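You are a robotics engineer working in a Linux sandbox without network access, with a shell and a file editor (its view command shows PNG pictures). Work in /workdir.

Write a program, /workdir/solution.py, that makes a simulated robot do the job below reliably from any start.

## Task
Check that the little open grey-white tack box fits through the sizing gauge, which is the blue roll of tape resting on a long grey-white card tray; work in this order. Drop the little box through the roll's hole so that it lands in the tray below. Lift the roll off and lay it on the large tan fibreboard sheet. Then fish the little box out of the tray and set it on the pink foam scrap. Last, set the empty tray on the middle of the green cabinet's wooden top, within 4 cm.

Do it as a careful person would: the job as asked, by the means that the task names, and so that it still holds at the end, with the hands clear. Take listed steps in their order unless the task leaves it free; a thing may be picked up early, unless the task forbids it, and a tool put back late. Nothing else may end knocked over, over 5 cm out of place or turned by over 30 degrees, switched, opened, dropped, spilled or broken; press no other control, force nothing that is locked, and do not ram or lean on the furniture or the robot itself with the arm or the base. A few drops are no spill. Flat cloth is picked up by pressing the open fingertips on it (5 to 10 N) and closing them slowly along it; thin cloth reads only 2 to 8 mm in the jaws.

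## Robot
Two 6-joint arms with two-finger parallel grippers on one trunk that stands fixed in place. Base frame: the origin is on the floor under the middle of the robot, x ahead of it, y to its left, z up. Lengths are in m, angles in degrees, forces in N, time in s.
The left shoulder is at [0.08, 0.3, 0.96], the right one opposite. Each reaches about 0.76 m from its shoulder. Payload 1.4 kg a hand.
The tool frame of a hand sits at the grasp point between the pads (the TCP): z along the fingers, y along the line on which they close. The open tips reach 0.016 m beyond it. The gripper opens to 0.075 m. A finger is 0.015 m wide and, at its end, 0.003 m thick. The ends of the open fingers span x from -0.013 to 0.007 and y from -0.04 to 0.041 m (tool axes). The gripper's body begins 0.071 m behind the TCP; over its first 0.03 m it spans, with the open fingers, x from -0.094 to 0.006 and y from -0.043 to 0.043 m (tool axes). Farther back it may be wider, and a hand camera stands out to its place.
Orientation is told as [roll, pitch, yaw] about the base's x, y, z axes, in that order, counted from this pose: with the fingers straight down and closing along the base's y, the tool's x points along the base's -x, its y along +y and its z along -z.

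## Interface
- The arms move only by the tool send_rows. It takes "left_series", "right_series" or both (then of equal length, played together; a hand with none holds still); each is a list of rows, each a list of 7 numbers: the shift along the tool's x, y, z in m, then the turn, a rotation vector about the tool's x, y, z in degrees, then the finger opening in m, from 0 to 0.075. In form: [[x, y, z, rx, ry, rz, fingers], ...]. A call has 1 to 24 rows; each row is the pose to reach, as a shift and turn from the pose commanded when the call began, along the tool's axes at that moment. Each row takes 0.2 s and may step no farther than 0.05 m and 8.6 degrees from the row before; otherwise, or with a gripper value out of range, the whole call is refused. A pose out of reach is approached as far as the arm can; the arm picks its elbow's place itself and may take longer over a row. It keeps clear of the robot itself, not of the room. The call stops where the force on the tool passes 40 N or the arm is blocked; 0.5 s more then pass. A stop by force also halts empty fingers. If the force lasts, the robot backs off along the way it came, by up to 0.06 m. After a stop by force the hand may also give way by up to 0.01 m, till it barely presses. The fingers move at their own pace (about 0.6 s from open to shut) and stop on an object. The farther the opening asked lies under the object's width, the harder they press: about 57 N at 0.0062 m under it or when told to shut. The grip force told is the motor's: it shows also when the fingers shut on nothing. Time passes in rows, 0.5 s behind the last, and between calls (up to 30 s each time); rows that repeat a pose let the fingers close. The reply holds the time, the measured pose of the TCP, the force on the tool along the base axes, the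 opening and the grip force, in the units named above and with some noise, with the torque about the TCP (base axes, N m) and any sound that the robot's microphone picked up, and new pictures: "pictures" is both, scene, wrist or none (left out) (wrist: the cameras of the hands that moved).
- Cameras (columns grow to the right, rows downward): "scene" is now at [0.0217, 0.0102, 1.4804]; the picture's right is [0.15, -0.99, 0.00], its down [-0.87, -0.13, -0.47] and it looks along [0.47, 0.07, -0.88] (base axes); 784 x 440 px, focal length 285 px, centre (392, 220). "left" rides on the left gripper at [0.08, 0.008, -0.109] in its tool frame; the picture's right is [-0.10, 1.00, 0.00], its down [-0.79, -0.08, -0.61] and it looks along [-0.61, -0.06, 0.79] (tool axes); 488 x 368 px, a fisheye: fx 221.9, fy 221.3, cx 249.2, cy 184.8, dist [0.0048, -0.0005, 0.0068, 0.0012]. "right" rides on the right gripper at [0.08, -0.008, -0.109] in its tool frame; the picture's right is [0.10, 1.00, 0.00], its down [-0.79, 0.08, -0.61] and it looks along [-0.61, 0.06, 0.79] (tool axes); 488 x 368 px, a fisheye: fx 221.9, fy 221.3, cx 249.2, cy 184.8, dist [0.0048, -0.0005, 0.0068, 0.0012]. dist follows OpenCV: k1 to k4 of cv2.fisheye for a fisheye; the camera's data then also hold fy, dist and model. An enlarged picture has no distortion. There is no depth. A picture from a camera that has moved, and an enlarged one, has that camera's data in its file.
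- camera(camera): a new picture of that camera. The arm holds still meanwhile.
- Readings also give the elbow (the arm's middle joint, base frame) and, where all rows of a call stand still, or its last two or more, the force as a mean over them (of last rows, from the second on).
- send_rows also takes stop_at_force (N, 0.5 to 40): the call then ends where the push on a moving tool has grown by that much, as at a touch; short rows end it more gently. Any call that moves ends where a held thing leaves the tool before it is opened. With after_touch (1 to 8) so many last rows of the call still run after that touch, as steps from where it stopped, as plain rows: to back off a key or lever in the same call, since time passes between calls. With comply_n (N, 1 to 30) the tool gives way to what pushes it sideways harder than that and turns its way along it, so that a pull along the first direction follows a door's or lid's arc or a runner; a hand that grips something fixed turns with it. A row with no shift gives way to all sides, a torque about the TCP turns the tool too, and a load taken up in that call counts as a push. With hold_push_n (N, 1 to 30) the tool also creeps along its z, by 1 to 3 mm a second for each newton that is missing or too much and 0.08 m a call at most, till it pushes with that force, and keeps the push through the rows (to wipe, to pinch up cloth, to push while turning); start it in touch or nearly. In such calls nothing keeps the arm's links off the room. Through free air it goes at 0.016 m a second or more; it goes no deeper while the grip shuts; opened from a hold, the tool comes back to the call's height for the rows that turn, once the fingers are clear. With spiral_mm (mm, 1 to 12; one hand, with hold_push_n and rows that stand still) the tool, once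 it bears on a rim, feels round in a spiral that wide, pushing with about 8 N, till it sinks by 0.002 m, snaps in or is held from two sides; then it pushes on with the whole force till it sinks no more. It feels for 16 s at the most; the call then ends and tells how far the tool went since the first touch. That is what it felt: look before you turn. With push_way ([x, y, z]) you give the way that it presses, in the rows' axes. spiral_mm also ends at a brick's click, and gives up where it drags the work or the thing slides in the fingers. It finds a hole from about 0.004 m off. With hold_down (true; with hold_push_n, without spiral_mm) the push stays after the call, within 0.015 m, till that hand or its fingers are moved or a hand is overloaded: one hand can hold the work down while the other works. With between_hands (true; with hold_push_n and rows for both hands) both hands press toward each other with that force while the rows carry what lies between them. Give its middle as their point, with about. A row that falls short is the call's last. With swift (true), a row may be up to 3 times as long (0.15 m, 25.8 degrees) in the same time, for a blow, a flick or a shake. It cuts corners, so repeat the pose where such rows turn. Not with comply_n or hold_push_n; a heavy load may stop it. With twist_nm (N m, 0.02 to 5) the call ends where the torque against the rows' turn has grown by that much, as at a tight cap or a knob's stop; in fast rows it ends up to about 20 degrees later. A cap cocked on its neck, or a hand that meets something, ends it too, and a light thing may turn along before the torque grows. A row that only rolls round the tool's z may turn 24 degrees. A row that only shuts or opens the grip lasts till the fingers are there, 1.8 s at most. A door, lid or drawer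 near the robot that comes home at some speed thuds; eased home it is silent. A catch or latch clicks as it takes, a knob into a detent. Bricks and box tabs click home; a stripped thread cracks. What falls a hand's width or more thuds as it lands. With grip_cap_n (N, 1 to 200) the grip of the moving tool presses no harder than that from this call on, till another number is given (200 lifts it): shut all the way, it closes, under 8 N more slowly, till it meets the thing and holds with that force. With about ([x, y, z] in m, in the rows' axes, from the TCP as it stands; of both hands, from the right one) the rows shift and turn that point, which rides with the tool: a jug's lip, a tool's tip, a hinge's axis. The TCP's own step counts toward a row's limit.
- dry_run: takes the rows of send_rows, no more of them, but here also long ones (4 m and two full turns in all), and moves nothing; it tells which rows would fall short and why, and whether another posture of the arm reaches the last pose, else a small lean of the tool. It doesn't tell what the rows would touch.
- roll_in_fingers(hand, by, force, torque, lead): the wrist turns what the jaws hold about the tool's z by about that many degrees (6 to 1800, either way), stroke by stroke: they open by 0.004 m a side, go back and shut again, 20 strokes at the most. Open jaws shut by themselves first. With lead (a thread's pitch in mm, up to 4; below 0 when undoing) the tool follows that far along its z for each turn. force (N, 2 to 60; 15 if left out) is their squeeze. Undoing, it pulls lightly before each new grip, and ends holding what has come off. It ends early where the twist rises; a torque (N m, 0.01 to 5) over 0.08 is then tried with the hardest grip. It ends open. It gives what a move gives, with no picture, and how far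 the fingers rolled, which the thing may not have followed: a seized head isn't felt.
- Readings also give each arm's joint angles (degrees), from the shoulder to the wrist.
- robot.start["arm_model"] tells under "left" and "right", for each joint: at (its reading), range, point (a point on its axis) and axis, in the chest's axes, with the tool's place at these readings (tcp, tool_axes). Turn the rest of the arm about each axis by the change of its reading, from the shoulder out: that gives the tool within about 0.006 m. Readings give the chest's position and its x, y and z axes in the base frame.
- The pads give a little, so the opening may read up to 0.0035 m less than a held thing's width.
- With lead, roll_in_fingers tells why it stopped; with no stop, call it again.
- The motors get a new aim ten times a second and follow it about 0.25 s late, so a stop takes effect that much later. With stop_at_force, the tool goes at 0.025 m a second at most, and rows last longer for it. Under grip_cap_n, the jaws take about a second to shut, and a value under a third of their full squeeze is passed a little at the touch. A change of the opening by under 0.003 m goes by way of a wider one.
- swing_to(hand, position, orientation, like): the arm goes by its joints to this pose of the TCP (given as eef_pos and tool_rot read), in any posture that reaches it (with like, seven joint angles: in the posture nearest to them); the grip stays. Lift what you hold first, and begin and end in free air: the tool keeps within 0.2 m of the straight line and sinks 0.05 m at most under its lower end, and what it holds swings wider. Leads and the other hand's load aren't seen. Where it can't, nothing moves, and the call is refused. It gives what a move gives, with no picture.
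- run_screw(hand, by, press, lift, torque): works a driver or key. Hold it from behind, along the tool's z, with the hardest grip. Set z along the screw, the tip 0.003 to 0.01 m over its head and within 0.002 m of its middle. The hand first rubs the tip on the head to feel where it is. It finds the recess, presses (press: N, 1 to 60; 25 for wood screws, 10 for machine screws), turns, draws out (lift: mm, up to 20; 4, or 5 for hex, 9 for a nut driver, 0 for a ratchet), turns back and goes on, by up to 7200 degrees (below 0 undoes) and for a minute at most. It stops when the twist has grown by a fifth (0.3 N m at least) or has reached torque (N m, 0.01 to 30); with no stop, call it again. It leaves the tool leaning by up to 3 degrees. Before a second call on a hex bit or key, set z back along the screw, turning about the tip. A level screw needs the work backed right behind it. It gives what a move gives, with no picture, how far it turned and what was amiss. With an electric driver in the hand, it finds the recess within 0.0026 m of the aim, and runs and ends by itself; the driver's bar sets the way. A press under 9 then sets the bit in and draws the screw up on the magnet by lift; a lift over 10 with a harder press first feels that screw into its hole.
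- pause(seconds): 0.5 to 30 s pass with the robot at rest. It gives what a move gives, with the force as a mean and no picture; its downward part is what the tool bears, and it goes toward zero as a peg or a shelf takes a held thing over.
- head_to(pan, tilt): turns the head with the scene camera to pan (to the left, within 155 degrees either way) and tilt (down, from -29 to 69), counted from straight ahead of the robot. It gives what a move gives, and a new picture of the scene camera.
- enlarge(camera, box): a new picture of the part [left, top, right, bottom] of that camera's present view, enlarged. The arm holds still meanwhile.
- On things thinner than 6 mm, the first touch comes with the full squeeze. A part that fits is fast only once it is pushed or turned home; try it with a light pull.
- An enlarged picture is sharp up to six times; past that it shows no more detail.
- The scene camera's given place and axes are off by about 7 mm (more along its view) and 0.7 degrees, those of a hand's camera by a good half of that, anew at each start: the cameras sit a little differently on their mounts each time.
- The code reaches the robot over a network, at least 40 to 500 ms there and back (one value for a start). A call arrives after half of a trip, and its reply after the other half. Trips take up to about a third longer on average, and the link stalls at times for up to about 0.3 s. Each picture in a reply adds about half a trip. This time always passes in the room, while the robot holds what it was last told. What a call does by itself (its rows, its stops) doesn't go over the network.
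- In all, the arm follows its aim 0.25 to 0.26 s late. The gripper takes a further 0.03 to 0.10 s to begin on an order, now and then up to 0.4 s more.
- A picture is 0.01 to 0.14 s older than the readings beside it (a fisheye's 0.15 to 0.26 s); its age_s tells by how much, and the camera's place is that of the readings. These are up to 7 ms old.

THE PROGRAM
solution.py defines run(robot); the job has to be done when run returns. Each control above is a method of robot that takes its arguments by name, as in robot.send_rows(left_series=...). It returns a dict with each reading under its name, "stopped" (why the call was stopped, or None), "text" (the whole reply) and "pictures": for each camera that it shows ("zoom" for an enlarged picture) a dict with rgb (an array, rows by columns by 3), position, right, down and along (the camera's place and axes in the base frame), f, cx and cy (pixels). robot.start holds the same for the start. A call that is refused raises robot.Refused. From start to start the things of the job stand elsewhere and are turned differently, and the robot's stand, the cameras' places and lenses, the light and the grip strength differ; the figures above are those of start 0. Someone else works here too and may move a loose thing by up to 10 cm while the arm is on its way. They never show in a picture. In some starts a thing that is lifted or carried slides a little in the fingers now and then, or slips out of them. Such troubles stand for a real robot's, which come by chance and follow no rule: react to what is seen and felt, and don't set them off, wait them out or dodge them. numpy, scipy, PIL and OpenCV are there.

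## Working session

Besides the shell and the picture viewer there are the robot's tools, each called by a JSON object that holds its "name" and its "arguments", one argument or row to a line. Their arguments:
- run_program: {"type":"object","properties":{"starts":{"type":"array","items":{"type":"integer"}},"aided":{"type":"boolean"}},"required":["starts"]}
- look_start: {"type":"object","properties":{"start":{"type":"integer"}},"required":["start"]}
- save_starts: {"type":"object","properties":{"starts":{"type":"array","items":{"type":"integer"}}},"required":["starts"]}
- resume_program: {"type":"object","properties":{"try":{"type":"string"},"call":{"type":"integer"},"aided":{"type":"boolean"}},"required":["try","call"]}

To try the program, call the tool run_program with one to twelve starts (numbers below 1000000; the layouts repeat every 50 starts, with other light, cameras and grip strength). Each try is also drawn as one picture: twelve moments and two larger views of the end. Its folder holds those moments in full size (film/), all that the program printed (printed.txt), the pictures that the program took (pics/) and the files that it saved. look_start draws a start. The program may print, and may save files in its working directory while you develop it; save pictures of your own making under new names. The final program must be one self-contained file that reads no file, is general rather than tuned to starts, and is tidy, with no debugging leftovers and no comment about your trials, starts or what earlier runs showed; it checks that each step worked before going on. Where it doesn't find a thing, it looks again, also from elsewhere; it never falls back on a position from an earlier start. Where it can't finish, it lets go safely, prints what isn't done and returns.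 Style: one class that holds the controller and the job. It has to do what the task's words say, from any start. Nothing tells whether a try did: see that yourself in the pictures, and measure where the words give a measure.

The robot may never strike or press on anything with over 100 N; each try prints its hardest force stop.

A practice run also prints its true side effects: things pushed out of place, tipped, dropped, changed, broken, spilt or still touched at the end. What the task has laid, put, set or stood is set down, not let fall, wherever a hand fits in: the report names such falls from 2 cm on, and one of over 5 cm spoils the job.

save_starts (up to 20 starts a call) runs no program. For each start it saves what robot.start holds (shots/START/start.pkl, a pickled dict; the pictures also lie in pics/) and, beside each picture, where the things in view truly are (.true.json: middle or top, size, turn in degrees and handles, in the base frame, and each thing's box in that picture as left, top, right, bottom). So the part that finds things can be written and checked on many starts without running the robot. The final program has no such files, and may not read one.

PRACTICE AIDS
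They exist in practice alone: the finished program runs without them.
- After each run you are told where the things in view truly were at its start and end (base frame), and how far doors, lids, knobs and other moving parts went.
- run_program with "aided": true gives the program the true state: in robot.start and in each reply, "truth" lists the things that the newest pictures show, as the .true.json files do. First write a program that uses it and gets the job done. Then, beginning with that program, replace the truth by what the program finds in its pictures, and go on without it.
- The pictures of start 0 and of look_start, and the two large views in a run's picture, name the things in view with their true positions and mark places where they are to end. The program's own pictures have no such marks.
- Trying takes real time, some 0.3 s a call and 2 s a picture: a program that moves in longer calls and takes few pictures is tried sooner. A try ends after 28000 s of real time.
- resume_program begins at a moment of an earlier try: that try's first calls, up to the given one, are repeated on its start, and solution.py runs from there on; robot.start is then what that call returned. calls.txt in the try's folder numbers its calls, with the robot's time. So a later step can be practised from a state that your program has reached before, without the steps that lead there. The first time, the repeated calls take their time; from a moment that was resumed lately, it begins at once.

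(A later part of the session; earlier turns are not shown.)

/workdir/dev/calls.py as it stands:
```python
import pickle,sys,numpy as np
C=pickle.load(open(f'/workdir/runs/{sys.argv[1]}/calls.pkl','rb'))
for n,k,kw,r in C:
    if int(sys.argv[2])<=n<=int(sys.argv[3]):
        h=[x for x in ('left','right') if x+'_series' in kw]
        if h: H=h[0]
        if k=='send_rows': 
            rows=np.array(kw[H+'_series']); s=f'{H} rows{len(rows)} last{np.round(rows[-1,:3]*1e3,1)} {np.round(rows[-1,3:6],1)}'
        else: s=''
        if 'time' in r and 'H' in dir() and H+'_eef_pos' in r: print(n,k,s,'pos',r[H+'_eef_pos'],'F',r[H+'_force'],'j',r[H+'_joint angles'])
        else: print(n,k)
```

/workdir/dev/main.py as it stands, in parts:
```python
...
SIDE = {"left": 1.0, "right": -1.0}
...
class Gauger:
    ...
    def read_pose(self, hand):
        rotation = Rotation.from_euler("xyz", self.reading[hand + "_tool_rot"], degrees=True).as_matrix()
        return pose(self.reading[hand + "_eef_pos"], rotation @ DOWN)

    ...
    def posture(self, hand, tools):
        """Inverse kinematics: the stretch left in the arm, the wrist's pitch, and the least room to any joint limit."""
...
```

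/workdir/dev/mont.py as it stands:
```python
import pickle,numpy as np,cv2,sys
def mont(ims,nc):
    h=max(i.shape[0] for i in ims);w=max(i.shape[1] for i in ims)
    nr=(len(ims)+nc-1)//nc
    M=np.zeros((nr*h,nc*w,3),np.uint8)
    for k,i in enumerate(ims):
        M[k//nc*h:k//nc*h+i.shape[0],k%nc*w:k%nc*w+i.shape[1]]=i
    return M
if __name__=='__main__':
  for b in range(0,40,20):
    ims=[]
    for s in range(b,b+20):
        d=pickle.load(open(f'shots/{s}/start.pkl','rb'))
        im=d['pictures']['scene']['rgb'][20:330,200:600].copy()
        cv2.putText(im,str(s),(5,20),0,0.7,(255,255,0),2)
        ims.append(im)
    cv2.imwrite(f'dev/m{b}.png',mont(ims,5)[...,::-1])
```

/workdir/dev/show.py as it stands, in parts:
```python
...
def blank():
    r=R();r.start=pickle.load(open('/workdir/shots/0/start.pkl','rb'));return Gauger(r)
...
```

{"name": "run_program", "arguments": {
  "starts": [119,123,124,126,128,130,131,132],
  "aided": true
}}

```text
start 119: the program ran to its end; ended at 753 s after 479 calls; force stops 0; side effects: none; picture: runs/022_start119/film.png
truly, at the start (base frame, m): small tack box middle [0.473, -0.128, 0.878], turned -162.0 degrees; white card tray middle [0.549, -0.016, 0.885], turned -135.0 degrees; masking tape middle [0.549, -0.016, 0.912], turned -135.0 degrees; tan fibreboard sheet middle [0.38, 0.091, 0.871], turned -115.0 degrees; pink foam offcut middle [0.663, -0.069, 0.871], turned 177.0 degrees; green cabinet worktop top [0.642, 0.076, 0.87], turned -45.0 degrees; top green cabinet drawer middle [0.595, 0.03, 0.744], slid to 0.0 (shut 0.0, open 0.445)
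truly, at the end (base frame, m): small tack box middle [0.659, -0.086, 0.88], turned -69.0 degrees; white card tray middle [0.648, 0.073, 0.885], turned -149.0 degrees; masking tape middle [0.375, 0.097, 0.884], turned -121.0 degrees; tan fibreboard sheet middle [0.383, 0.086, 0.871], turned -115.0 degrees; pink foam offcut middle [0.666, -0.07, 0.871], turned 177.0 degrees; green cabinet worktop top [0.642, 0.076, 0.87], turned -45.0 degrees
truly, parts that move: top green cabinet drawer slides from 0 (shut) to 445 (open) mm: 0 at the start, 0 to 0 on the way, 0 at the end; second green cabinet drawer slides from 0 (shut) to 445 (open) mm: 0 at the start, 0 to 0 on the way, 0 at the end; third green cabinet drawer slides from 0 (shut) to 445 (open) mm: 0 at the start, 0 to 0 on the way, 0 at the end
GIVE UP 37 ('right', 'box')
GIVE UP 195 ('right', 'roll')
GIVE UP 273 ('right', 'box')
GIVE UP 289 ('left', 'box')
GIVE UP 345 ('right', 'box')
Done: the box passed the gauge, and roll, box and tray are in their places.

start 123: the program ran to its end; ended at 317 s after 285 calls; force stops 0; side effects: none; picture: runs/022_start123/film.png
truly, at the start (base frame, m): small tack box middle [0.303, -0.099, 0.878], turned -61.0 degrees; white card tray middle [0.549, -0.088, 0.885], turned -135.0 degrees; masking tape middle [0.549, -0.088, 0.912], turned -135.0 degrees; tan fibreboard sheet middle [0.466, 0.139, 0.871], turned 27.0 degrees; pink foam offcut middle [0.653, -0.294, 0.871], turned 15.0 degrees; green cabinet worktop top [0.607, -0.03, 0.87], turned -45.0 degrees; top green cabinet drawer middle [0.56, -0.076, 0.744], slid to 0.0 (shut 0.0, open 0.445); second green cabinet drawer middle [0.56, -0.076, 0.609], slid to 0.0 (shut 0.0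, open 0.445)
truly, at the end (base frame, m): small tack box middle [0.659, -0.292, 0.88], turned -159.0 degrees; white card tray middle [0.613, -0.032, 0.885], turned -120.0 degrees; masking tape middle [0.467, 0.125, 0.884], turned -128.0 degrees; tan fibreboard sheet middle [0.466, 0.139, 0.871], turned 27.0 degrees; pink foam offcut middle [0.654, -0.294, 0.871], turned 15.0 degrees; green cabinet worktop top [0.607, -0.03, 0.87], turned -45.0 degrees; top green cabinet drawer middle [0.56, -0.076, 0.744], slid to 0.0 (shut 0.0, open 0.445)
truly, parts that move: top green cabinet drawer slides from 0 (shut) to 445 (open) mm: 0 at the start, 0 to 0 on the way, 0 at the end; second green cabinet drawer slides from 0 (shut) to 445 (open) mm: 0 at the start, 0 to 0 on the way, 0 at the end; third green cabinet drawer slides from 0 (shut) to 445 (open) mm: 0 at the start, 0 to 0 on the way, 0 at the end
GIVE UP 36 ('right', 'box')
GIVE UP 111 ('right', 'roll')
GIVE UP 184 ('right', 'box')
Done: the box passed the gauge, and roll, box and tray are in their places.

start 124: the program ran to its end; ended at 401 s after 312 calls; force stops 0; side effects: none; picture: runs/022_start124/film.png
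truly, at the start (base frame, m): small tack box middle [0.398, -0.011, 0.878], turned -157.0 degrees; white card tray middle [0.592, -0.026, 0.885], turned -135.0 degrees; masking tape middle [0.592, -0.026, 0.912], turned -135.0 degrees; tan fibreboard sheet middle [0.502, 0.244, 0.871], turned -119.0 degrees; pink foam offcut middle [0.653, -0.242, 0.871], turned -126.0 degrees; green cabinet worktop top [0.642, 0.076, 0.87], turned -45.0 degrees; top green cabinet drawer middle [0.595, 0.03, 0.744], slid to 0.0 (shut 0.0, open 0.445); second green cabinet drawer middle [0.595, 0.03, 0.609], slid to 0.0 (shut 0.0, open 0.445)
truly, at the end (base frame, m): small tack box middle [0.651, -0.249, 0.88], turned 179.0 degrees; white card tray middle [0.643, 0.084, 0.885], turned -128.0 degrees; masking tape middle [0.495, 0.257, 0.884], turned -101.0 degrees; tan fibreboard sheet middle [0.502, 0.244, 0.871], turned -119.0 degrees; pink foam offcut middle [0.653, -0.244, 0.871], turned -126.0 degrees; green cabinet worktop top [0.642, 0.076, 0.87], turned -45.0 degrees
truly, parts that move: top green cabinet drawer slides from 0 (shut) to 445 (open) mm: 0 at the start, 0 to 0 on the way, 0 at the end; second green cabinet drawer slides from 0 (shut) to 445 (open) mm: 0 at the start, 0 to 0 on the way, 0 at the end; third green cabinet drawer slides from 0 (shut) to 445 (open) mm: 0 at the start, 0 to 0 on the way, 0 at the end
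GIVE UP 37 ('right', 'box')
GIVE UP 93 ('left', 'roll')
GIVE UP 125 ('left', 'roll')
GIVE UP 208 ('right', 'box')
Done: the box passed the gauge, and roll, box and tray are in their places.

start 126: the program ran to its end; ended at 380 s after 303 calls; force stops 0; side effects: none; picture: runs/022_start126/film.png
truly, at the start (base frame, m): small tack box middle [0.339, -0.045, 0.878], turned 115.0 degrees; white card tray middle [0.557, -0.062, 0.885], turned -135.0 degrees; masking tape middle [0.557, -0.062, 0.912], turned -135.0 degrees; tan fibreboard sheet middle [0.463, 0.183, 0.871], turned 69.0 degrees; pink foam offcut middle [0.634, -0.277, 0.871], turned 27.0 degrees; green cabinet worktop top [0.607, 0.041, 0.87], turned -45.0 degrees; top green cabinet drawer middle [0.56, -0.006, 0.744], slid to 0.0 (shut 0.0, open 0.445); second green cabinet drawer middle [0.56, -0.006, 0.609], slid to 0.0 (shut 0.0, open 0.445)
truly, at the end (base frame, m): small tack box middle [0.638, -0.271, 0.88], turned -31.0 degrees; white card tray middle [0.605, 0.042, 0.885], turned -171.0 degrees; masking tape middle [0.472, 0.175, 0.884], turned -158.0 degrees; tan fibreboard sheet middle [0.463, 0.183, 0.871], turned 69.0 degrees; pink foam offcut middle [0.636, -0.275, 0.871], turned 27.0 degrees; green cabinet worktop top [0.607, 0.041, 0.87], turned -45.0 degrees
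truly, parts that move: top green cabinet drawer slides from 0 (shut) to 445 (open) mm: 0 at the start, 0 to 0 on the way, 0 at the end; second green cabinet drawer slides from 0 (shut) to 445 (open) mm: 0 at the start, 0 to 0 on the way, 0 at the end; third green cabinet drawer slides from 0 (shut) to 445 (open) mm: 0 at the start, 0 to 0 on the way, 0 at the end
GIVE UP 20 ('right', 'box')
GIVE UP 52 ('right', 'box')
GIVE UP 134 ('left', 'roll')
GIVE UP 206 ('right', 'box')
Done: the box passed the gauge, and roll, box and tray are in their places.

start 128: the program ran to its end; ended at 358 s after 338 calls; force stops 1, the hardest at 40 N; side effects: none; picture: runs/022_start128/film.png
truly, at the start (base frame, m): small tack box middle [0.439, -0.177, 0.878], turned -43.0 degrees; white card tray middle [0.507, -0.059, 0.885], turned -135.0 degrees; masking tape middle [0.507, -0.059, 0.912], turned -135.0 degrees; tan fibreboard sheet middle [0.465, 0.184, 0.871], turned -80.0 degrees; pink foam offcut middle [0.678, -0.123, 0.871], turned 92.0 degrees; green cabinet worktop top [0.607, 0.041, 0.87], turned -45.0 degrees; top green cabinet drawer middle [0.56, -0.006, 0.744], slid to 0.0 (shut 0.0, open 0.445); second green cabinet drawer middle [0.56, -0.006, 0.609], slid to 0.0 (shut 0.0, open 0.445)
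truly, at the end (base frame, m): small tack box middle [0.674, -0.12, 0.88], turned 110.0 degrees; white card tray middle [0.616, 0.043, 0.885], turned 170.0 degrees; masking tape middle [0.455, 0.191, 0.884], turned 163.0 degrees; tan fibreboard sheet middle [0.465, 0.184, 0.871], turned -80.0 degrees; pink foam offcut middle [0.679, -0.124, 0.871], turned 92.0 degrees; green cabinet worktop top [0.607, 0.041, 0.87], turned -45.0 degrees
truly, parts that move: top green cabinet drawer slides from 0 (shut) to 445 (open) mm: 0 at the start, 0 to 0 on the way, 0 at the end; second green cabinet drawer slides from 0 (shut) to 445 (open) mm: 0 at the start, 0 to 0 on the way, 0 at the end; third green cabinet drawer slides from 0 (shut) to 445 (open) mm: 0 at the start, 0 to 0 on the way, 0 at the end
GIVE UP 16 ('right', 'box')
GIVE UP 50 ('right', 'box')
GIVE UP 136 ('left', 'roll')
GIVE UP 217 ('right', 'box')
GIVE UP 233 ('right', 'box')
Done: the box passed the gauge, and roll, box and tray are in their places.

start 130: the program ran to its end; ended at 518 s after 347 calls; force stops 0; side effects: none; picture: runs/022_start130/film.png
truly, at the start (base frame, m): small tack box middle [0.43, -0.099, 0.878], turned 62.0 degrees; white card tray middle [0.549, -0.016, 0.885], turned -135.0 degrees; masking tape middle [0.549, -0.016, 0.912], turned -135.0 degrees; tan fibreboard sheet middle [0.501, 0.193, 0.871], turned 46.0 degrees; pink foam offcut middle [0.655, -0.125, 0.871], turned -104.0 degrees; green cabinet worktop top [0.607, 0.041, 0.87], turned -45.0 degrees; top green cabinet drawer middle [0.56, -0.006, 0.744], slid to 0.0 (shut 0.0, open 0.445); second green cabinet drawer middle [0.56, -0.006, 0.609], slid to 0.0 (shut 0.0, open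 0.445)
truly, at the end (base frame, m): small tack box middle [0.664, -0.13, 0.88], turned -161.0 degrees; white card tray middle [0.613, 0.045, 0.885], turned -121.0 degrees; masking tape middle [0.502, 0.178, 0.884], turned -111.0 degrees; tan fibreboard sheet middle [0.501, 0.193, 0.871], turned 46.0 degrees; pink foam offcut middle [0.659, -0.125, 0.871], turned -104.0 degrees; green cabinet worktop top [0.607, 0.041, 0.87], turned -45.0 degrees
truly, parts that move: top green cabinet drawer slides from 0 (shut) to 445 (open) mm: 0 at the start, 0 to 0 on the way, 0 at the end; second green cabinet drawer slides from 0 (shut) to 445 (open) mm: 0 at the start, 0 to 0 on the way, 0 at the end; third green cabinet drawer slides from 0 (shut) to 445 (open) mm: 0 at the start, 0 to 0 on the way, 0 at the end
GIVE UP 37 ('right', 'box')
GIVE UP 55 ('right', 'box')
GIVE UP 173 ('left', 'roll')
GIVE UP 251 ('right', 'box')
Done: the box passed the gauge, and roll, box and tray are in their places.

start 131: the program ran to its end; ended at 523 s after 398 calls; force stops 0; side effects: none; picture: runs/022_start131/film.png
truly, at the start (base frame, m): small tack box middle [0.394, -0.078, 0.878], turned -168.0 degrees; white card tray middle [0.559, -0.064, 0.885], turned -135.0 degrees; masking tape middle [0.559, -0.064, 0.912], turned -135.0 degrees; tan fibreboard sheet middle [0.443, 0.164, 0.871], turned -27.0 degrees; pink foam offcut middle [0.654, -0.159, 0.871], turned 158.0 degrees; green cabinet worktop top [0.607, 0.041, 0.87], turned -45.0 degrees; top green cabinet drawer middle [0.56, -0.006, 0.744], slid to 0.0 (shut 0.0, open 0.445); second green cabinet drawer middle [0.56, -0.006, 0.609], slid to 0.0 (shut 0.0, open 0.445)
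truly, at the end (base frame, m): small tack box middle [0.66, -0.162, 0.88], turned -178.0 degrees; white card tray middle [0.614, 0.043, 0.885], turned -170.0 degrees; masking tape middle [0.431, 0.155, 0.884], turned -107.0 degrees; tan fibreboard sheet middle [0.443, 0.164, 0.871], turned -27.0 degrees; pink foam offcut middle [0.659, -0.158, 0.871], turned 158.0 degrees; green cabinet worktop top [0.607, 0.041, 0.87], turned -45.0 degrees
truly, parts that move: top green cabinet drawer slides from 0 (shut) to 445 (open) mm: 0 at the start, 0 to 0 on the way, 0 at the end; second green cabinet drawer slides from 0 (shut) to 445 (open) mm: 0 at the start, 0 to 0 on the way, 0 at the end; third green cabinet drawer slides from 0 (shut) to 445 (open) mm: 0 at the start, 0 to 0 on the way, 0 at the end
GIVE UP 37 ('right', 'box')
GIVE UP 54 ('left', 'box')
GIVE UP 225 ('right', 'roll')
GIVE UP 301 ('right', 'box')
Done: the box passed the gauge, and roll, box and tray are in their places.

start 132: the program ran to its end; ended at 324 s after 300 calls; force stops 0; side effects: none; picture: runs/022_start132/film.png
truly, at the start (base frame, m): small tack box middle [0.361, 0.069, 0.878], turned 126.0 degrees; white card tray middle [0.583, 0.017, 0.885], turned -135.0 degrees; masking tape middle [0.583, 0.017, 0.912], turned -135.0 degrees; tan fibreboard sheet middle [0.451, 0.19, 0.871], turned -43.0 degrees; pink foam offcut middle [0.631, -0.16, 0.871], turned 115.0 degrees; green cabinet worktop top [0.677, 0.112, 0.87], turned -45.0 degrees; top green cabinet drawer middle [0.631, 0.065, 0.744], slid to 0.0 (shut 0.0, open 0.445)
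truly, at the end (base frame, m): small tack box middle [0.628, -0.153, 0.88], turned -11.0 degrees; white card tray middle [0.684, 0.114, 0.885], turned -149.0 degrees; masking tape middle [0.437, 0.186, 0.884], turned -139.0 degrees; tan fibreboard sheet middle [0.453, 0.189, 0.871], turned -43.0 degrees; pink foam offcut middle [0.633, -0.158, 0.871], turned 115.0 degrees; green cabinet worktop top [0.677, 0.112, 0.87], turned -45.0 degrees
truly, parts that move: top green cabinet drawer slides from 0 (shut) to 445 (open) mm: 0 at the start, 0 to 0 on the way, 0 at the end; second green cabinet drawer slides from 0 (shut) to 445 (open) mm: 0 at the start, 0 to 0 on the way, 0 at the end; third green cabinet drawer slides from 0 (shut) to 445 (open) mm: 0 at the start, 0 to 0 on the way, 0 at the end
GIVE UP 40 ('right', 'box')
GIVE UP 124 ('left', 'roll')
GIVE UP 200 ('right', 'box')
Done: the box passed the gauge, and roll, box and tray are in their places.
```

```bash
cd /workdir; cp dev/main.py dev/main_v6.py; grep -n STOP runs/022_start128/log.txt | cut -c1-250; n=$(grep STOP runs/022_start128/log.txt | head -1 | sed -E 's/^\[([0-9]+)\].*/\1/'); dev/lg 022_start128 $((n-22)) $((n+12)) 220; python dev/calls.py 022_start128 $((n-6)) $((n+4))
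```

```text
81:[232] STOP stopped (right hand): the force on the tool passed its limit at 40 N (the readings are from after the stop); the commanded pose is now the measured one
[211]   inhand True q0.61 [-2.3 -0.0 2.6] [0.0 0.7 0.4] gap 0.048 ERR[-5.0 0.7 -1.1]t0
[213] SLIP ('box', 'foam') f0.69 (0.620 -0.100 0.926 y92 t1)
[217] GIVE UP ('right', 'box')
[218]   letgo box ERR[3.4 -7.5 45.2]t4 ([0.617, -0.093, 0.88], [0.87, 0.889], 91.0)
[220]   grip 0.059 0.0586 0.0
[228] survey True 6 roll(0.453 0.193 0.882 y0 t0)ERR[-2.0 1.8 -1.5]t0 tray(0.511 -0.064 0.885 y43 t0)ERR[-6.6 2.2 0.0]t0 box(0.612 -0.091 0.878 y92 t0)ERR[-5.2 1.6 -2.0]t4 sheet(0.452 0.190 0.872 y0 t0) foam(0.664 -0.118
[228] plan box foam ('right', '(0.612 -0.091 0.890 h2 s0 t34)', 0.075, 0.05, 'foam') 0.2s
[232] STOP stopped (right hand): the force on the tool passed its limit at 40 N (the readings are from after the stop); the commanded pose is now the measured one
[233] GIVE UP ('right', 'box')
[243] survey True 10 roll(0.453 0.193 0.882 y0 t0)ERR[-2.0 1.8 -1.5]t0 tray(0.505 -0.061 0.885 y47 t0)ERR[-6.5 1.6 0.0]t0 box(0.612 -0.091 0.878 y92 t0)ERR[-5.2 1.6 -2.0]t4 sheet(0.452 0.190 0.872 y0 t0) foam(0.664 -0.11
[243] plan box foam ('right', '(0.596 -0.092 0.890 h2 s0 t34)', 0.061, 0.05, 'foam') 0.2s
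226 enlarge
227 enlarge
228 enlarge
229 send_rows right rows13 last[-268.8  195.5  210. ] [-2.  -8.9 -0.7] pos [0.6224, -0.0775, 0.9624] F [-9.7, -3.8, -1.5] j [23.4, 59.7, 0.0, 25.1, 56.2, 100.6, 15.5]
230 pause  pos [0.6314, -0.0734, 0.9803] F [-9.9, -5.3, 0.0] j [23.4, 58.7, 0.0, 24.7, 53.7, 100.7, 15.7]
231 pause  pos [0.6148, -0.0803, 0.9448] F [-18.5, -8.0, -5.5] j [23.4, 60.1, 0.0, 26.9, 57.2, 100.7, 15.9]
232 pause  pos [0.6041, -0.0856, 0.911] F [10.1, 3.2, 0.7] j [23.4, 62.1, 0.0, 29.0, 58.4, 100.7, 15.9]
233 pause  pos [0.6049, -0.0851, 0.911] F [11.1, 5.5, 1.4] j [23.4, 62.1, 0.0, 29.0, 58.1, 100.7, 15.9]
234 send_rows right rows5 last[-11.7  -8.7 -68.1] [ 0.1 -0.  -0. ] pos [0.5799, -0.0949, 0.9825] F [10.4, 5.6, 2.6] j [23.5, 53.9, 0.0, 28.2, 66.0, 100.8, 16.1]
235 pause  pos [0.5796, -0.0946, 0.982] F [9.4, 2.7, 2.1] j [23.5, 54.0, 0.0, 28.3, 66.0, 100.8, 16.1]
236 send_rows right rows11 last[ 241.8 -171.3 -186.2] [0.5 3.6 1.5] pos [0.2875, -0.2864, 1.0093] F [2.6, 2.0, 2.4] j [3.6, -27.7, 0.0, 121.0, 56.5, 90.5, 1.1]
```

```bash
cd /workdir; python dev/calls.py 018_start217 164 170;python dev/calls.py 018_start217 180 190; cat > dev/t28.py <<'E'
import pickle,glob,numpy as np
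rows=[]
for run in sorted(glob.glob('runs/0[012]*')):
    try: C=pickle.load(open(run+'/calls.pkl','rb'))
    except Exception: continue
    i=0
    while i<len(C):
        n,k,kw,r=C[i]
        if k=='send_rows':
            hand='left' if 'left_series' in kw else 'right';j=i+1
            while j<len(C) and C[j][1]=='pause': j+=1
            P=np.array([c[3][hand+'_eef_pos'] for c in C[i:j]]);E=np.array([c[3][hand+'_joint angles'][3] for c in C[i:j]])
            if j>i+1: rows.append((run[5:],n,E.min(),E[-1],np.linalg.norm(P-P[-1],axis=1).max()*1e3,j-i-1,len(kw[hand+'_series']),np.linalg.norm(C[j-1][3][hand+'_force'])))
            i=j
        else: i+=1
A=np.array([r[2:] for r in rows]);print(len(A))
for a,b in zip([0,22,25,28,31,34,38,42,48,56,70],[22,25,28,31,34,38,42,48,56,70,180]):
    m=(A[:,0]>=a)&(A[:,0]<b)
    if m.any(): print('elbow %d-%d n=%d move50/90/99/max'%(a,b,m.sum()),np.percentile(A[m,2],[50,90,99,100]).round(1),'>8mm: %d'%(A[m,2]>8).sum(),'pauses>2: %d'%(A[m,3]>2).sum(),'F50 %.1f'%np.median(A[m,5]))
for r in sorted(rows,key=lambda r:-r[4])[:40]: print(r[0],r[1],np.round(r[2:],1))
E
python dev/t28.py
```

```text
164 send_rows left rows14 last[-275.5 -341.1  152.6] [ 26.9 -22.7  39.8] pos [0.5844, -0.0413, 0.941] F [1.2, -0.4, 1.0] j [30.1, 62.3, 0.0, 26.9, 48.7, 75.7, -11.9]
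165 pause  pos [0.5872, -0.0427, 0.9332] F [7.5, -3.3, 1.1] j [30.1, 63.6, 0.0, 26.3, 48.2, 75.7, -12.0]
166 pause  pos [0.5878, -0.0432, 0.9328] F [10.9, -6.3, 1.8] j [30.1, 63.7, 0.0, 26.2, 48.0, 75.7, -12.0]
167 enlarge
168 send_rows left rows6 last[44.6  7.  43. ] [ 0.3  4.3 -0.6] pos [0.5911, -0.0439, 0.8824] F [9.8, -5.3, -1.1] j [30.1, 69.1, 0.0, 25.6, 46.3, 75.9, -12.6]
169 pause  pos [0.5912, -0.0445, 0.8831] F [6.6, -3.1, 0.6] j [30.1, 69.1, 0.0, 25.5, 46.2, 75.9, -12.6]
170 camera
180 send_rows left rows14 last[-277.6 -338.3  125.9] [ 24.6 -22.7  41.2] pos [0.5816, -0.0348, 0.9083] F [7.9, -3.8, 2.0] j [29.9, 66.0, 0.0, 25.1, 51.2, 76.3, -12.4]
181 pause  pos [0.5812, -0.0346, 0.9054] F [11.4, -6.3, 1.4] j [29.9, 66.4, 0.0, 24.9, 51.3, 76.3, -12.4]
182 pause  pos [0.5824, -0.0354, 0.9054] F [8.8, -3.8, 1.2] j [29.9, 66.4, 0.0, 25.1, 50.7, 76.3, -12.4]
183 camera
184 send_rows left rows4 last[28.4  1.4 36.7] [ 0.4  2.6 -0.5] pos [0.5895, -0.041, 0.8779] F [8.7, -5.1, 1.5] j [30.0, 69.3, 0.0, 25.7, 46.9, 76.2, -12.7]
185 pause  pos [0.5929, -0.0435, 0.8804] F [6.4, -2.3, 2.2] j [30.1, 69.3, 0.0, 25.6, 45.8, 76.2, -12.7]
186 pause  pos [0.5929, -0.0436, 0.8804] F [5.6, -2.6, 1.9] j [30.1, 69.3, 0.0, 25.7, 45.8, 76.2, -12.7]
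187 send_rows left rows2 last[12.2 -2.8  4.8] [ 0. -0. -0.] pos [0.6035, -0.0495, 0.9056] F [5.6, -3.1, 6.3] j [30.1, 61.8, 0.0, 38.1, 34.1, 76.2, -12.7]
188 pause  pos [0.5978, -0.0471, 0.9014] F [-11.7, 7.8, 2.9] j [30.1, 61.3, 0.0, 39.3, 34.9, 75.9, -13.0]
189 pause  pos [0.5856, -0.0397, 0.8769] F [-13.9, 6.9, -0.2] j [30.1, 62.5, 0.0, 40.0, 37.9, 75.9, -13.0]
190 pause  pos [0.5856, -0.0398, 0.8769] F [-13.1, 7.5, 0.1] j [30.1, 62.5, 0.0, 40.0, 37.9, 75.9, -13.0]
8771
elbow 0-22 n=69 move50/90/99/max [ 1.8  9.1 18.5 19.3] >8mm: 9 pauses>2: 6 F50 3.4
elbow 22-25 n=68 move50/90/99/max [ 0.5  5.3 37.4 75.1] >8mm: 4 pauses>2: 5 F50 5.6
elbow 25-28 n=119 move50/90/99/max [ 0.9  4.2 16.2 30.1] >8mm: 3 pauses>2: 5 F50 6.3
elbow 28-31 n=154 move50/90/99/max [ 0.5  3.9 12.7 17. ] >8mm: 5 pauses>2: 4 F50 6.2
elbow 31-34 n=147 move50/90/99/max [0.4 2.5 6.3 6.4] >8mm: 0 pauses>2: 0 F50 5.2
elbow 34-38 n=273 move50/90/99/max [0.3 1.6 3.1 4.8] >8mm: 0 pauses>2: 0 F50 6.3
elbow 38-42 n=334 move50/90/99/max [ 0.3  1.2  4.5 35.2] >8mm: 1 pauses>2: 2 F50 6.3
elbow 42-48 n=802 move50/90/99/max [0.2 0.9 2.7 7.5] >8mm: 0 pauses>2: 0 F50 5.5
elbow 48-56 n=1482 move50/90/99/max [0.2 0.8 2.1 8.1] >8mm: 1 pauses>2: 0 F50 4.6
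elbow 56-70 n=1806 move50/90/99/max [0.1 0.6 1.8 4.7] >8mm: 0 pauses>2: 2 F50 3.6
elbow 70-180 n=3517 move50/90/99/max [ 0.1  0.7  1.8 58.1] >8mm: 2 pauses>2: 6 F50 2.4
022_start128 229 [24.7 29.  75.1  4.  13.  12.5]
018_start217 156 [113.3 119.8  58.1   3.    9.    5.5]
018_start217 187 [38.1 40.  35.2  3.   2.  15.1]
013_start139 97 [25.  26.3 30.1  2.   2.  13.4]
018_start217 173 [122.1 123.1  20.    2.   15.    3.7]
011_start67 78 [17.7 17.9 19.3  3.   4.   4.7]
012_start82 113 [22.5 24.7 18.8  2.   2.  25.4]
012_start82 105 [21.8 24.2 18.1  3.  14.  22.5]
012_start82 135 [17.7 18.8 18.1  2.   3.  10.5]
022_start124 88 [25.4 25.9 17.8  3.  12.  12.5]
010_start57 225 [29.4 29.7 17.   2.   1.  10.5]
012_start107 32 [29.2 29.2 13.1  2.  12.   9.8]
011_start67 86 [20.  20.4 13.   2.   2.   7.6]
012_start85 61 [28.9 28.9 12.4  3.  10.  13.6]
009_start38 53 [21.8 22.2 12.   2.   3.   8.5]
013_start138 33 [22.5 23.  12.   3.  19.   9.1]
013_start167 100 [14.8 14.8 11.8  2.   3.   2.3]
013_start189 134 [20.  20.  11.6  2.   1.   7. ]
011_start67 71 [30.  30.4  9.8  2.   1.  13. ]
018_start217 164 [26.2 26.2  9.1  2.  14.  12.7]
013_start189 127 [29.6 29.6  8.8  2.   8.  11.3]
012_start89 55 [20.4 20.4  8.5  3.   3.   4.5]
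011_start67 68 [24.2 24.2  8.5  2.   1.  10.6]
018_start115 176 [54.2 54.2  8.1  2.   2.  13.1]
011_start67 82 [16.6 16.6  8.1  3.   2.   4.2]
010_start60 80 [24.2 24.4  7.9  2.  12.   8.3]
022_start128 244 [42.8 42.8  7.5  2.  14.   6.1]
018_start115 198 [23.5 23.5  7.4  2.   1.   1.7]
013_start189 175 [29.8 29.8  7.4  2.   3.   7.4]
018_start217 152 [20.6 20.6  7.2  3.   3.   6.6]
019_start171 216 [20.3 21.2  7.1  2.   3.   3. ]
010_start60 72 [20.4 20.9  6.6  2.   3.   4.1]
012_start80 60 [33.9 35.2  6.4  2.  11.   4.5]
013_start157 258 [31.  31.   6.3  2.   2.  13.8]
012_start107 114 [27.8 27.8  6.3  2.   1.   4.8]
009_start9 79 [32.9 32.9  6.2  2.   7.   4.8]
018_start115 453 [15.5 15.5  6.1  2.   3.   1.5]
019_start171 183 [24.1 25.   6.   2.  12.   3.4]
011_start77 95 [29.2 29.2  5.9  2.  14.  11. ]
018_start217 43 [29.9 30.5  5.8  2.   3.   9.9]
```

```bash
cd /workdir; python dev/calls.py 018_start217 152 160; echo; python dev/calls.py 013_start139 95 101; echo; python dev/calls.py 012_start82 105 116; echo; python dev/calls.py 022_start124 88 93; python - <<'E'
import pickle
C=pickle.load(open('runs/022_start128/calls.pkl','rb'))
for c in C:
    if c[0] in (229,230,232): print(c[0],c[3]['text'][:900].replace('\n',' | '),'\n')
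    if c[0]==229:
        import numpy as np;print(np.round(np.array(c[2]['right_series'])[:,:6]*[1e3,1e3,1e3,1,1,1],1))
E
```

```text
152 send_rows left rows3 last[-12.3  -1.  -41. ] [-0.1  1.  -0. ] pos [0.5406, 0.1974, 0.9613] F [-4.6, 2.2, -1.8] j [11.9, 57.6, 0.0, 22.0, 85.7, 89.9, 1.0]
153 pause  pos [0.5401, 0.1973, 0.9538] F [7.7, -1.9, 0.0] j [11.9, 59.2, 0.0, 20.6, 86.6, 89.9, 1.0]
154 pause  pos [0.5437, 0.1967, 0.9598] F [7.2, -1.2, 1.0] j [11.9, 58.5, 0.0, 20.6, 85.8, 89.9, 1.0]
155 pause  pos [0.544, 0.1966, 0.9598] F [6.4, -1.0, 1.3] j [11.9, 58.5, 0.0, 20.6, 85.7, 89.9, 1.0]
156 send_rows left rows9 last[256.6  56.  -98.2] [-2.6 -3.8 -9.3] pos [0.3261, 0.2988, 1.0228] F [16.2, -2.6, 25.8] j [-1.2, -19.2, 0.0, 113.3, 55.4, 87.7, 0.2]
157 pause  pos [0.3254, 0.2995, 0.9965] F [1.3, -0.6, -1.3] j [-1.3, -18.8, 0.0, 118.6, 51.1, 87.7, -0.5]
158 pause  pos [0.2875, 0.3002, 0.9811] F [-3.5, -0.4, -4.6] j [-1.3, -18.8, 0.0, 119.8, 59.0, 87.8, -1.8]
159 pause  pos [0.2859, 0.3, 0.9809] F [-3.2, -0.7, -4.4] j [-1.3, -18.8, 0.0, 119.8, 59.5, 87.8, -1.8]
160 enlarge

95 pause
96 pause
97 send_rows right rows2 last[19.3  1.  12.1] [ 0. -0. -0.] pos [0.7058, -0.045, 0.9478] F [-2.0, -2.5, 3.2] j [25.9, 68.5, 0.0, 25.0, 26.9, 111.8, 12.6]
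98 pause  pos [0.697, -0.0487, 0.9191] F [-11.7, -6.8, -1.4] j [25.9, 69.5, 0.0, 26.3, 29.1, 111.8, 12.6]
99 pause  pos [0.697, -0.0486, 0.9192] F [-11.8, -6.3, -1.1] j [26.0, 69.5, 0.0, 26.3, 29.2, 111.8, 12.6]
100 send_rows right rows1 last[ 9.1 -2.4  2.7] [ 0. -0. -0.] pos [0.6992, -0.0487, 0.9194] F [-7.9, -3.5, -0.6] j [25.9, 68.0, 0.0, 30.1, 25.7, 111.7, 12.7]
101 pause  pos [0.6989, -0.0479, 0.9194] F [-8.2, -4.8, 0.1] j [25.9, 68.3, 0.0, 29.3, 26.2, 111.8, 12.6]

105 send_rows right rows14 last[-246.5  304.4  161.7] [-23.6 -12.3 -38.6] pos [0.5774, 0.0026, 0.9746] F [-8.0, -4.3, 0.3] j [28.6, 59.8, 0.0, 21.8, 59.4, 80.5, -12.6]
106 pause  pos [0.5745, 0.001, 0.9657] F [-9.5, -5.6, -3.3] j [28.6, 60.0, 0.0, 23.0, 59.7, 80.5, -12.7]
107 pause  pos [0.5717, -0.0006, 0.9577] F [-17.9, -9.9, -6.2] j [28.6, 60.0, 0.0, 24.2, 59.8, 80.5, -12.7]
108 pause  pos [0.5717, -0.0006, 0.9577] F [-19.0, -10.3, -6.1] j [28.6, 60.0, 0.0, 24.2, 59.8, 80.5, -12.7]
109 enlarge
110 send_rows right rows3 last[-8.   8.6 29.5] [-0.2 -3.7  0.6] pos [0.5823, 0.0247, 0.9215] F [14.0, 6.2, 1.0] j [29.9, 61.8, 0.0, 30.5, 49.2, 79.9, -10.8]
111 pause  pos [0.5831, 0.0252, 0.9239] F [12.8, 6.4, 1.4] j [29.9, 61.5, 0.0, 30.6, 49.0, 79.9, -10.8]
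112 pause  pos [0.5831, 0.0253, 0.924] F [12.0, 7.3, 1.1] j [29.9, 61.5, 0.0, 30.6, 49.0, 79.9, -10.8]
113 send_rows right rows2 last[-9.   1.9 -8.4] [-0. -0. -0.] pos [0.587, 0.0288, 0.9637] F [-8.6, -5.7, -1.2] j [30.0, 61.8, 0.0, 22.5, 53.0, 79.9, -10.7]
114 pause  pos [0.5798, 0.0246, 0.9469] F [-20.4, -13.3, -7.6] j [30.0, 61.9, 0.0, 24.7, 53.9, 79.9, -10.7]
115 pause  pos [0.5797, 0.0247, 0.9469] F [-21.1, -12.2, -7.1] j [30.0, 61.9, 0.0, 24.7, 53.9, 79.9, -10.7]
116 enlarge

88 send_rows left rows12 last[-275.9 -284.1  148.6] [  8.3 -16.9  12.6] pos [0.5885, 0.0196, 0.9825] F [-2.8, 2.0, -1.1] j [29.9, 56.9, 0.0, 26.0, 57.0, 99.9, 11.4]
89 pause  pos [0.5929, 0.0171, 0.9677] F [10.8, -6.7, 2.9] j [29.9, 58.9, 0.0, 25.4, 56.2, 99.9, 11.5]
90 pause  pos [0.5919, 0.0176, 0.965] F [9.8, -6.5, 1.8] j [29.9, 58.9, 0.0, 25.9, 56.1, 99.9, 11.5]
91 pause  pos [0.5918, 0.0176, 0.9651] F [10.3, -6.8, 2.0] j [29.9, 58.9, 0.0, 25.9, 56.1, 99.9, 11.5]
92 enlarge
93 enlarge
229 time: 246.5 | left_eef_pos: [0.2872, 0.2978, 0.9975] | left_tool_rot: [-2.8, -26.9, 2.2] | left_force: [1.5, -1.2, 0.6] | left_moment: [0.0, -0.05, -0.02] | left_finger_gap: 0.0323 | left_grip_force: 0.0 | left_joint angles: [-1.3, -25.3, 0.0, 121.6, 56.7, 87.6, 0.8] | left_elbow: [-0.033, 0.2979, 1.199] | right_eef_pos: [0.6224, -0.0775, 0.9624] | right_tool_rot: [2.3, -40.1, 3.3] | right_force: [-9.7, -3.8, -1.5] | right_moment: [0.0, 0.02, 0.07] | right_finger_gap: 0.0746 | right_grip_force: 0.2 | right_joint angles: [23.4, 59.7, 0.0, 25.1, 56.2, 100.6, 15.5] | right_elbow: [0.2881, -0.2009, 1.0929] | right joints allow a turn about the tool's z of: [100.0, -130.0] | chest position: [-0.0, -0.0003, 0.9602] | chest axes: [[1.0, 0.0, 0.0], [0.0, 1.0, 0.0], [0.0, 0.0, 1.0]] | head pan, tilt: [0.0, 52.0] 

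[[-3.150e+01  2.240e+01  1.850e+01  3.000e-01 -8.000e-01 -1.000e-01]
 [-6.050e+01  4.180e+01  3.430e+01 -0.000e+00 -1.700e+00 -1.000e-01]
 [-8.960e+01  6.120e+01  5.020e+01 -4.000e-01 -2.700e+00 -2.000e-01]
 [-1.188e+02  8.040e+01  6.610e+01 -6.000e-01 -3.600e+00 -2.000e-01]
 [-1.481e+02  9.960e+01  8.210e+01 -9.000e-01 -4.400e+00 -3.000e-01]
 [-1.774e+02  1.187e+02  9.810e+01 -1.100e+00 -5.300e+00 -4.000e-01]
 [-2.068e+02  1.378e+02  1.141e+02 -1.400e+00 -6.200e+00 -5.000e-01]
 [-2.362e+02  1.569e+02  1.301e+02 -1.600e+00 -7.100e+00 -6.000e-01]
 [-2.656e+02  1.760e+02  1.462e+02 -1.800e+00 -8.000e+00 -6.000e-01]
 [-2.718e+02  1.864e+02  1.495e+02 -2.000e+00 -8.900e+00 -7.000e-01]
 [-2.713e+02  1.897e+02  1.700e+02 -2.000e+00 -8.900e+00 -7.000e-01]
 [-2.692e+02  1.923e+02  1.896e+02 -2.000e+00 -8.900e+00 -7.000e-01]
 [-2.688e+02  1.955e+02  2.100e+02 -2.000e+00 -8.900e+00 -7.000e-01]]
230 time: 247.5 | left_eef_pos: [0.2871, 0.2978, 0.9975] | left_tool_rot: [-2.8, -26.9, 2.2] | left_force: [1.3, -1.5, 0.8] | left_mean force: [1.03, -0.37, 0.78] | left_moment: [0.01, -0.02, 0.01] | left_finger_gap: 0.0323 | left_grip_force: 0.0 | left_joint angles: [-1.3, -25.3, 0.0, 121.6, 56.7, 87.6, 0.8] | left_elbow: [-0.033, 0.2979, 1.199] | right_eef_pos: [0.6314, -0.0734, 0.9803] | right_tool_rot: [4.2, -43.8, 1.9] | right_force: [-9.9, -5.3, 0.0] | right_mean force: [-10.1, -5.26, 0.56] | right_moment: [0.07, 0.03, 0.05] | right_finger_gap: 0.0746 | right_grip_force: 0.1 | right_joint angles: [23.4, 58.7, 0.0, 24.7, 53.7, 100.7, 15.7] | right_elbow: [0.2849, -0.2019, 1.0968] | chest position: [-0.0, -0.0003, 0.9602] | chest axes: [[1.0, 0.0, 0.0], [0.0, 1.0, 0.0], [0.0, 0.0, 1.0]] | head pan, tilt: [0.0, 52.0] 

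232 time: 249.6 | left_eef_pos: [0.2872, 0.2975, 0.9975] | left_tool_rot: [-2.8, -26.9, 2.1] | left_force: [0.0, 0.0, 0.4] | left_mean force: [1.59, -0.52, 0.38] | left_moment: [0.03, 0.02, -0.06] | left_finger_gap: 0.0323 | left_grip_force: 0.1 | left_joint angles: [-1.3, -25.3, 0.0, 121.6, 56.7, 87.6, 0.8] | left_elbow: [-0.033, 0.2979, 1.199] | right_eef_pos: [0.6041, -0.0856, 0.911] | right_tool_rot: [-1.0, -32.1, 4.8] | right_force: [10.1, 3.2, 0.7] | right_mean force: [-28.76, -13.39, -10.28] | right_moment: [-0.01, 0.09, -0.01] | right_finger_gap: 0.0746 | right_grip_force: 0.0 | right_joint angles: [23.4, 62.1, 0.0, 29.0, 58.4, 100.7, 15.9] | right_elbow: [0.2921, -0.1989, 1.084] | chest position: [-0.0, -0.0003, 0.9602] | chest axes: [[1.0, 0.0, 0.0], [0.0, 1.0, 0.0], [0.0, 0.0, 1.0]] | head pan, tilt: [0.0, 52.0] | stops so far: 1, the hardest at 40 N | stopped (right hand): the force on the tool passed its limit at 40 N (the  
```

```bash
cd /workdir/dev; cat > t29.py <<'E'
from show import *
import glob
g=blank();S=[]
for run in sorted(glob.glob('../runs/01[239]*')):
    C=pickle.load(open(run+'/calls.pkl','rb'))
    for n,k,kw,r in C:
        if k=='pause':
            g.reading=r
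            for h in SIDE:
                e=r[h+'_joint angles'][3]
                if e<60: S.append((e,g.posture(h,g.read_pose(h)[None])[0][0]))
S=np.array(S)
for a in range(14,60,4):
    m=(S[:,0]>=a)&(S[:,0]<a+4)
    if m.any(): print(a,a+4,m.sum(),(np.percentile(S[m,1],[5,50,95])*1e3).round(1))
E
python t29.py; python t18.py 0 2>&1 | cut -c1-170 > t18_before.txt; cat t18_before.txt
```

```text
14 18 20 [-0.1  0.1  0.4]
18 22 23 [0.3 0.7 1.3]
22 26 61 [1.3 2.1 2.8]
26 30 129 [3.  3.7 5. ]
30 34 93 [5.4 6.5 7.9]
34 38 114 [ 8.1  9.6 11.1]
38 42 108 [11.7 13.7 15.3]
42 46 171 [15.8 18.1 19.9]
46 50 242 [20.5 22.8 25.3]
50 54 254 [25.8 28.1 31.2]
54 58 209 [31.6 34.4 37.6]
58 62 89 [38.1 39.3 41.3]
0 b>ro r c0 t22 l0 | r>sh r c0 t30 l0 o0 d63/63 | b>fo r c1 t34 l0 o0 d26/28 | t>to r c0 t32 l0 o0 1s
1 b>ro r c1 t38 l0 | r>sh r c1 t30 l0 o0 d62/63 | b>fo r c6 t46 l4 o7 d23/29 | t>to r c1 t43 l0 o0 3s
2 b>ro r c0 t18 l0 | r>sh r c0 t22 l0 o10 d57/63 | b>fo r c1 t38 l4 o0 d25/30 | t>to r c0 t32 l0 o0 1s
3 b>ro r c1 t26 l0 | r>sh r c0 t26 l0 o0 d61/63 | b>fo r c1 t34 l0 o0 d25/29 | t>to r c0 t32 l0 o0 1s
4 b>ro r c1 t30 l0 | r>sh r c0 t26 l0 o0 d62/62 | b>fo r c4 t34 l0 o0 d24/29 | t>to l c0 t32 l0 o0 3s
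5 b>ro r c1 t26 l0 | r>sh l c0 t26 l0 o0 d60/62 | b>fo r c3 t22 l0 o0 d25/28 | t>to l c0 t32 l0 o0 2s
6 b>ro r c2 t42 l0 | r>sh r c1 t38 l0 o0 d62/63 | b>fo r c7 t48 l6 o10 d24/27 | t>to l c1 t39 l0 o0 3s
7 b>ro l c5 t50 l4 | r>sh l c1 t46 l2 o0 d62/64 | b>fo r c15 t50 l2 o29 d24/28 | t>to l c3 t49 l2 o7 3s
8 b>ro r c1 t34 l0 | r>sh l c1 t38 l0 o0 d62/63 | b>fo r c4 t38 l4 o10 d18/22 | t>to l c1 t36 l0 o0 4s
9 b>ro r c2 t46 l0 | r>sh r c3 t50 l4 o22 d56/63 | b>fo r c4 t42 l0 o0 d26/29 | t>to r c2 t49 l2 o7 2s
10 b>ro r c1 t34 l0 | r>sh l c1 t42 l0 o0 d62/63 | b>fo r c7 t38 l4 o25 d18/23 | t>to r c1 t39 l0 o0 3s
11 b>ro r c1 t38 l0 | r>sh l c0 t26 l0 o0 d61/62 | b>fo l c4 t48 l2 o16 d25/28 | t>to l c0 t36 l0 o0 2s
12 b>ro r c0 t22 l0 | r>sh r c0 t26 l0 o0 d63/64 | b>fo r c3 t42 l4 o0 d26/29 | t>to l c0 t36 l0 o0 2s
13 b>ro r c0 t22 l0 | r>sh r c0 t26 l0 o0 d62/63 | b>fo r c1 t34 l0 o0 d25/28 | t>to r c0 t36 l0 o0 1s
14 b>ro r c1 t34 l0 | r>sh r c1 t30 l0 o0 d61/63 | b>fo r c5 t46 l4 o0 d23/26 | t>to r c1 t43 l0 o0 2s
15 b>ro r c2 t46 l0 | r>sh l c1 t34 l0 o0 d62/63 | b>fo r c5 t42 l0 o0 d25/29 | t>to l c0 t39 l0 o0 4s
16 b>ro r c0 t18 l0 | r>sh r c0 t22 l0 o0 d61/63 | b>fo r c1 t26 l0 o0 d24/28 | t>to r c0 t32 l0 o0 1s
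17 b>ro r c1 t42 l0 | r>sh l c1 t46 l0 o0 d62/63 | b>fo r c8 t50 l4 o14 d20/29 | t>to r c1 t39 l0 o0 3s
18 b>ro r c1 t38 l0 | r>sh r c1 t30 l0 o0 d61/62 | b>fo r c4 t34 l0 o0 d25/29 | t>to r c1 t43 l0 o0 3s
19 b>ro r c1 t38 l0 | r>sh r c1 t34 l0 o0 d63/64 | b>fo r c6 t46 l8 o10 d20/24 | t>to l c0 t36 l0 o0 3s
20 b>ro r c1 t34 l0 | r>sh r c1 t34 l0 o0 d63/63 | b>fo r c5 t38 l4 o0 d26/28 | t>to r c1 t39 l0 o0 3s
21 b>ro r c9 t50 l4 | r>sh r c5 t52 l6 o32 d54/63 | b>fo r c4 t46 l2 o0 d24/28 | t>to r c2 t49 l2 o7 5s
22 b>ro r c0 t18 l0 | r>sh r c0 t26 l0 o0 d64/64 | b>fo r c2 t38 l4 o7 d22/28 | t>to r c0 t32 l0 o0 1s
23 b>ro r c1 t30 l0 | r>sh r c1 t34 l0 o0 d61/62 | b>fo r c2 t46 l0 o0 d26/29 | t>to r c0 t32 l0 o0 2s
24 b>ro r c2 t42 l0 | r>sh l c1 t46 l0 o0 d62/63 | b>fo r c4 t38 l0 o0 d26/29 | t>to l c1 t39 l0 o0 3s
25 b>ro r c2 t46 l0 | r>sh r c1 t42 l0 o0 d60/62 | b>fo r c4 t42 l0 o0 d25/28 | t>to r c3 t51 l4 o7 2s
26 b>ro r c1 t38 l0 | r>sh l c1 t42 l0 o0 d62/64 | b>fo r c4 t38 l4 o0 d25/29 | t>to r c1 t43 l0 o0 3s
27 b>ro r c2 t46 l0 | r>sh r c1 t42 l0 o0 d62/63 | b>fo r c5 t42 l0 o0 d26/28 | t>to r c2 t49 l2 o7 2s
28 b>ro r c1 t26 l0 | r>sh l c1 t34 l0 o0 d63/64 | b>fo r c2 t46 l0 o0 d26/29 | t>to l c0 t32 l0 o0 3s
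29 b>ro r c4 t48 l2 | r>sh r c1 t42 l0 o0 d63/64 | b>fo r c8 t50 l12 o14 d18/29 | t>to l c0 t36 l0 o0 2s
30 b>ro r c1 t38 l0 | r>sh l c1 t38 l0 o0 d60/63 | b>fo r c6 t46 l0 o7 d28/29 | t>to l c0 t36 l0 o0 4s
31 b>ro r c1 t34 l0 | r>sh r c1 t34 l0 o0 d63/63 | b>fo r c4 t38 l4 o0 d26/28 | t>to r c0 t39 l0 o0 4s
32 b>ro r c2 t46 l0 | r>sh l c1 t38 l0 o0 d62/63 | b>fo r c5 t38 l0 o0 d23/28 | t>to l c1 t39 l0 o0 3s
33 b>ro r c1 t30 l0 | r>sh r c0 t26 l0 o0 d62/62 | b>fo l c3 t42 l4 o7 d24/28 | t>to l c0 t32 l0 o0 1s
35 b>ro r c1 t30 l0 | r>sh l c0 t26 l0 o0 d62/63 | b>fo r c5 t42 l4 o0 d26/29 | t>to l c0 t36 l0 o0 5s
36 b>ro r c1 t26 l0 | r>sh r c1 t34 l0 o0 d63/63 | b>fo r c2 t46 l0 o7 d25/29 | t>to r c0 t32 l0 o0 1s
37 b>ro r c1 t30 l0 | r>sh r c0 t26 l0 o0 d62/62 | b>fo r c4 t26 l0 o0 d25/28 | t>to l c0 t32 l0 o0 4s
38 b>ro l c3 t46 l0 | r>sh l c0 t30 l0 o0 d63/64 | b>fo r c5 t48 l10 o0 d26/29 | t>to l c0 t24 l0 o0 3s
39 b>ro r c1 t42 l0 | r>sh r c10 t54 l8 o50 d48/63 | b>fo r c4 t42 l0 o0 d27/30 | t>to r c1 t49 l2 o0 10s
```

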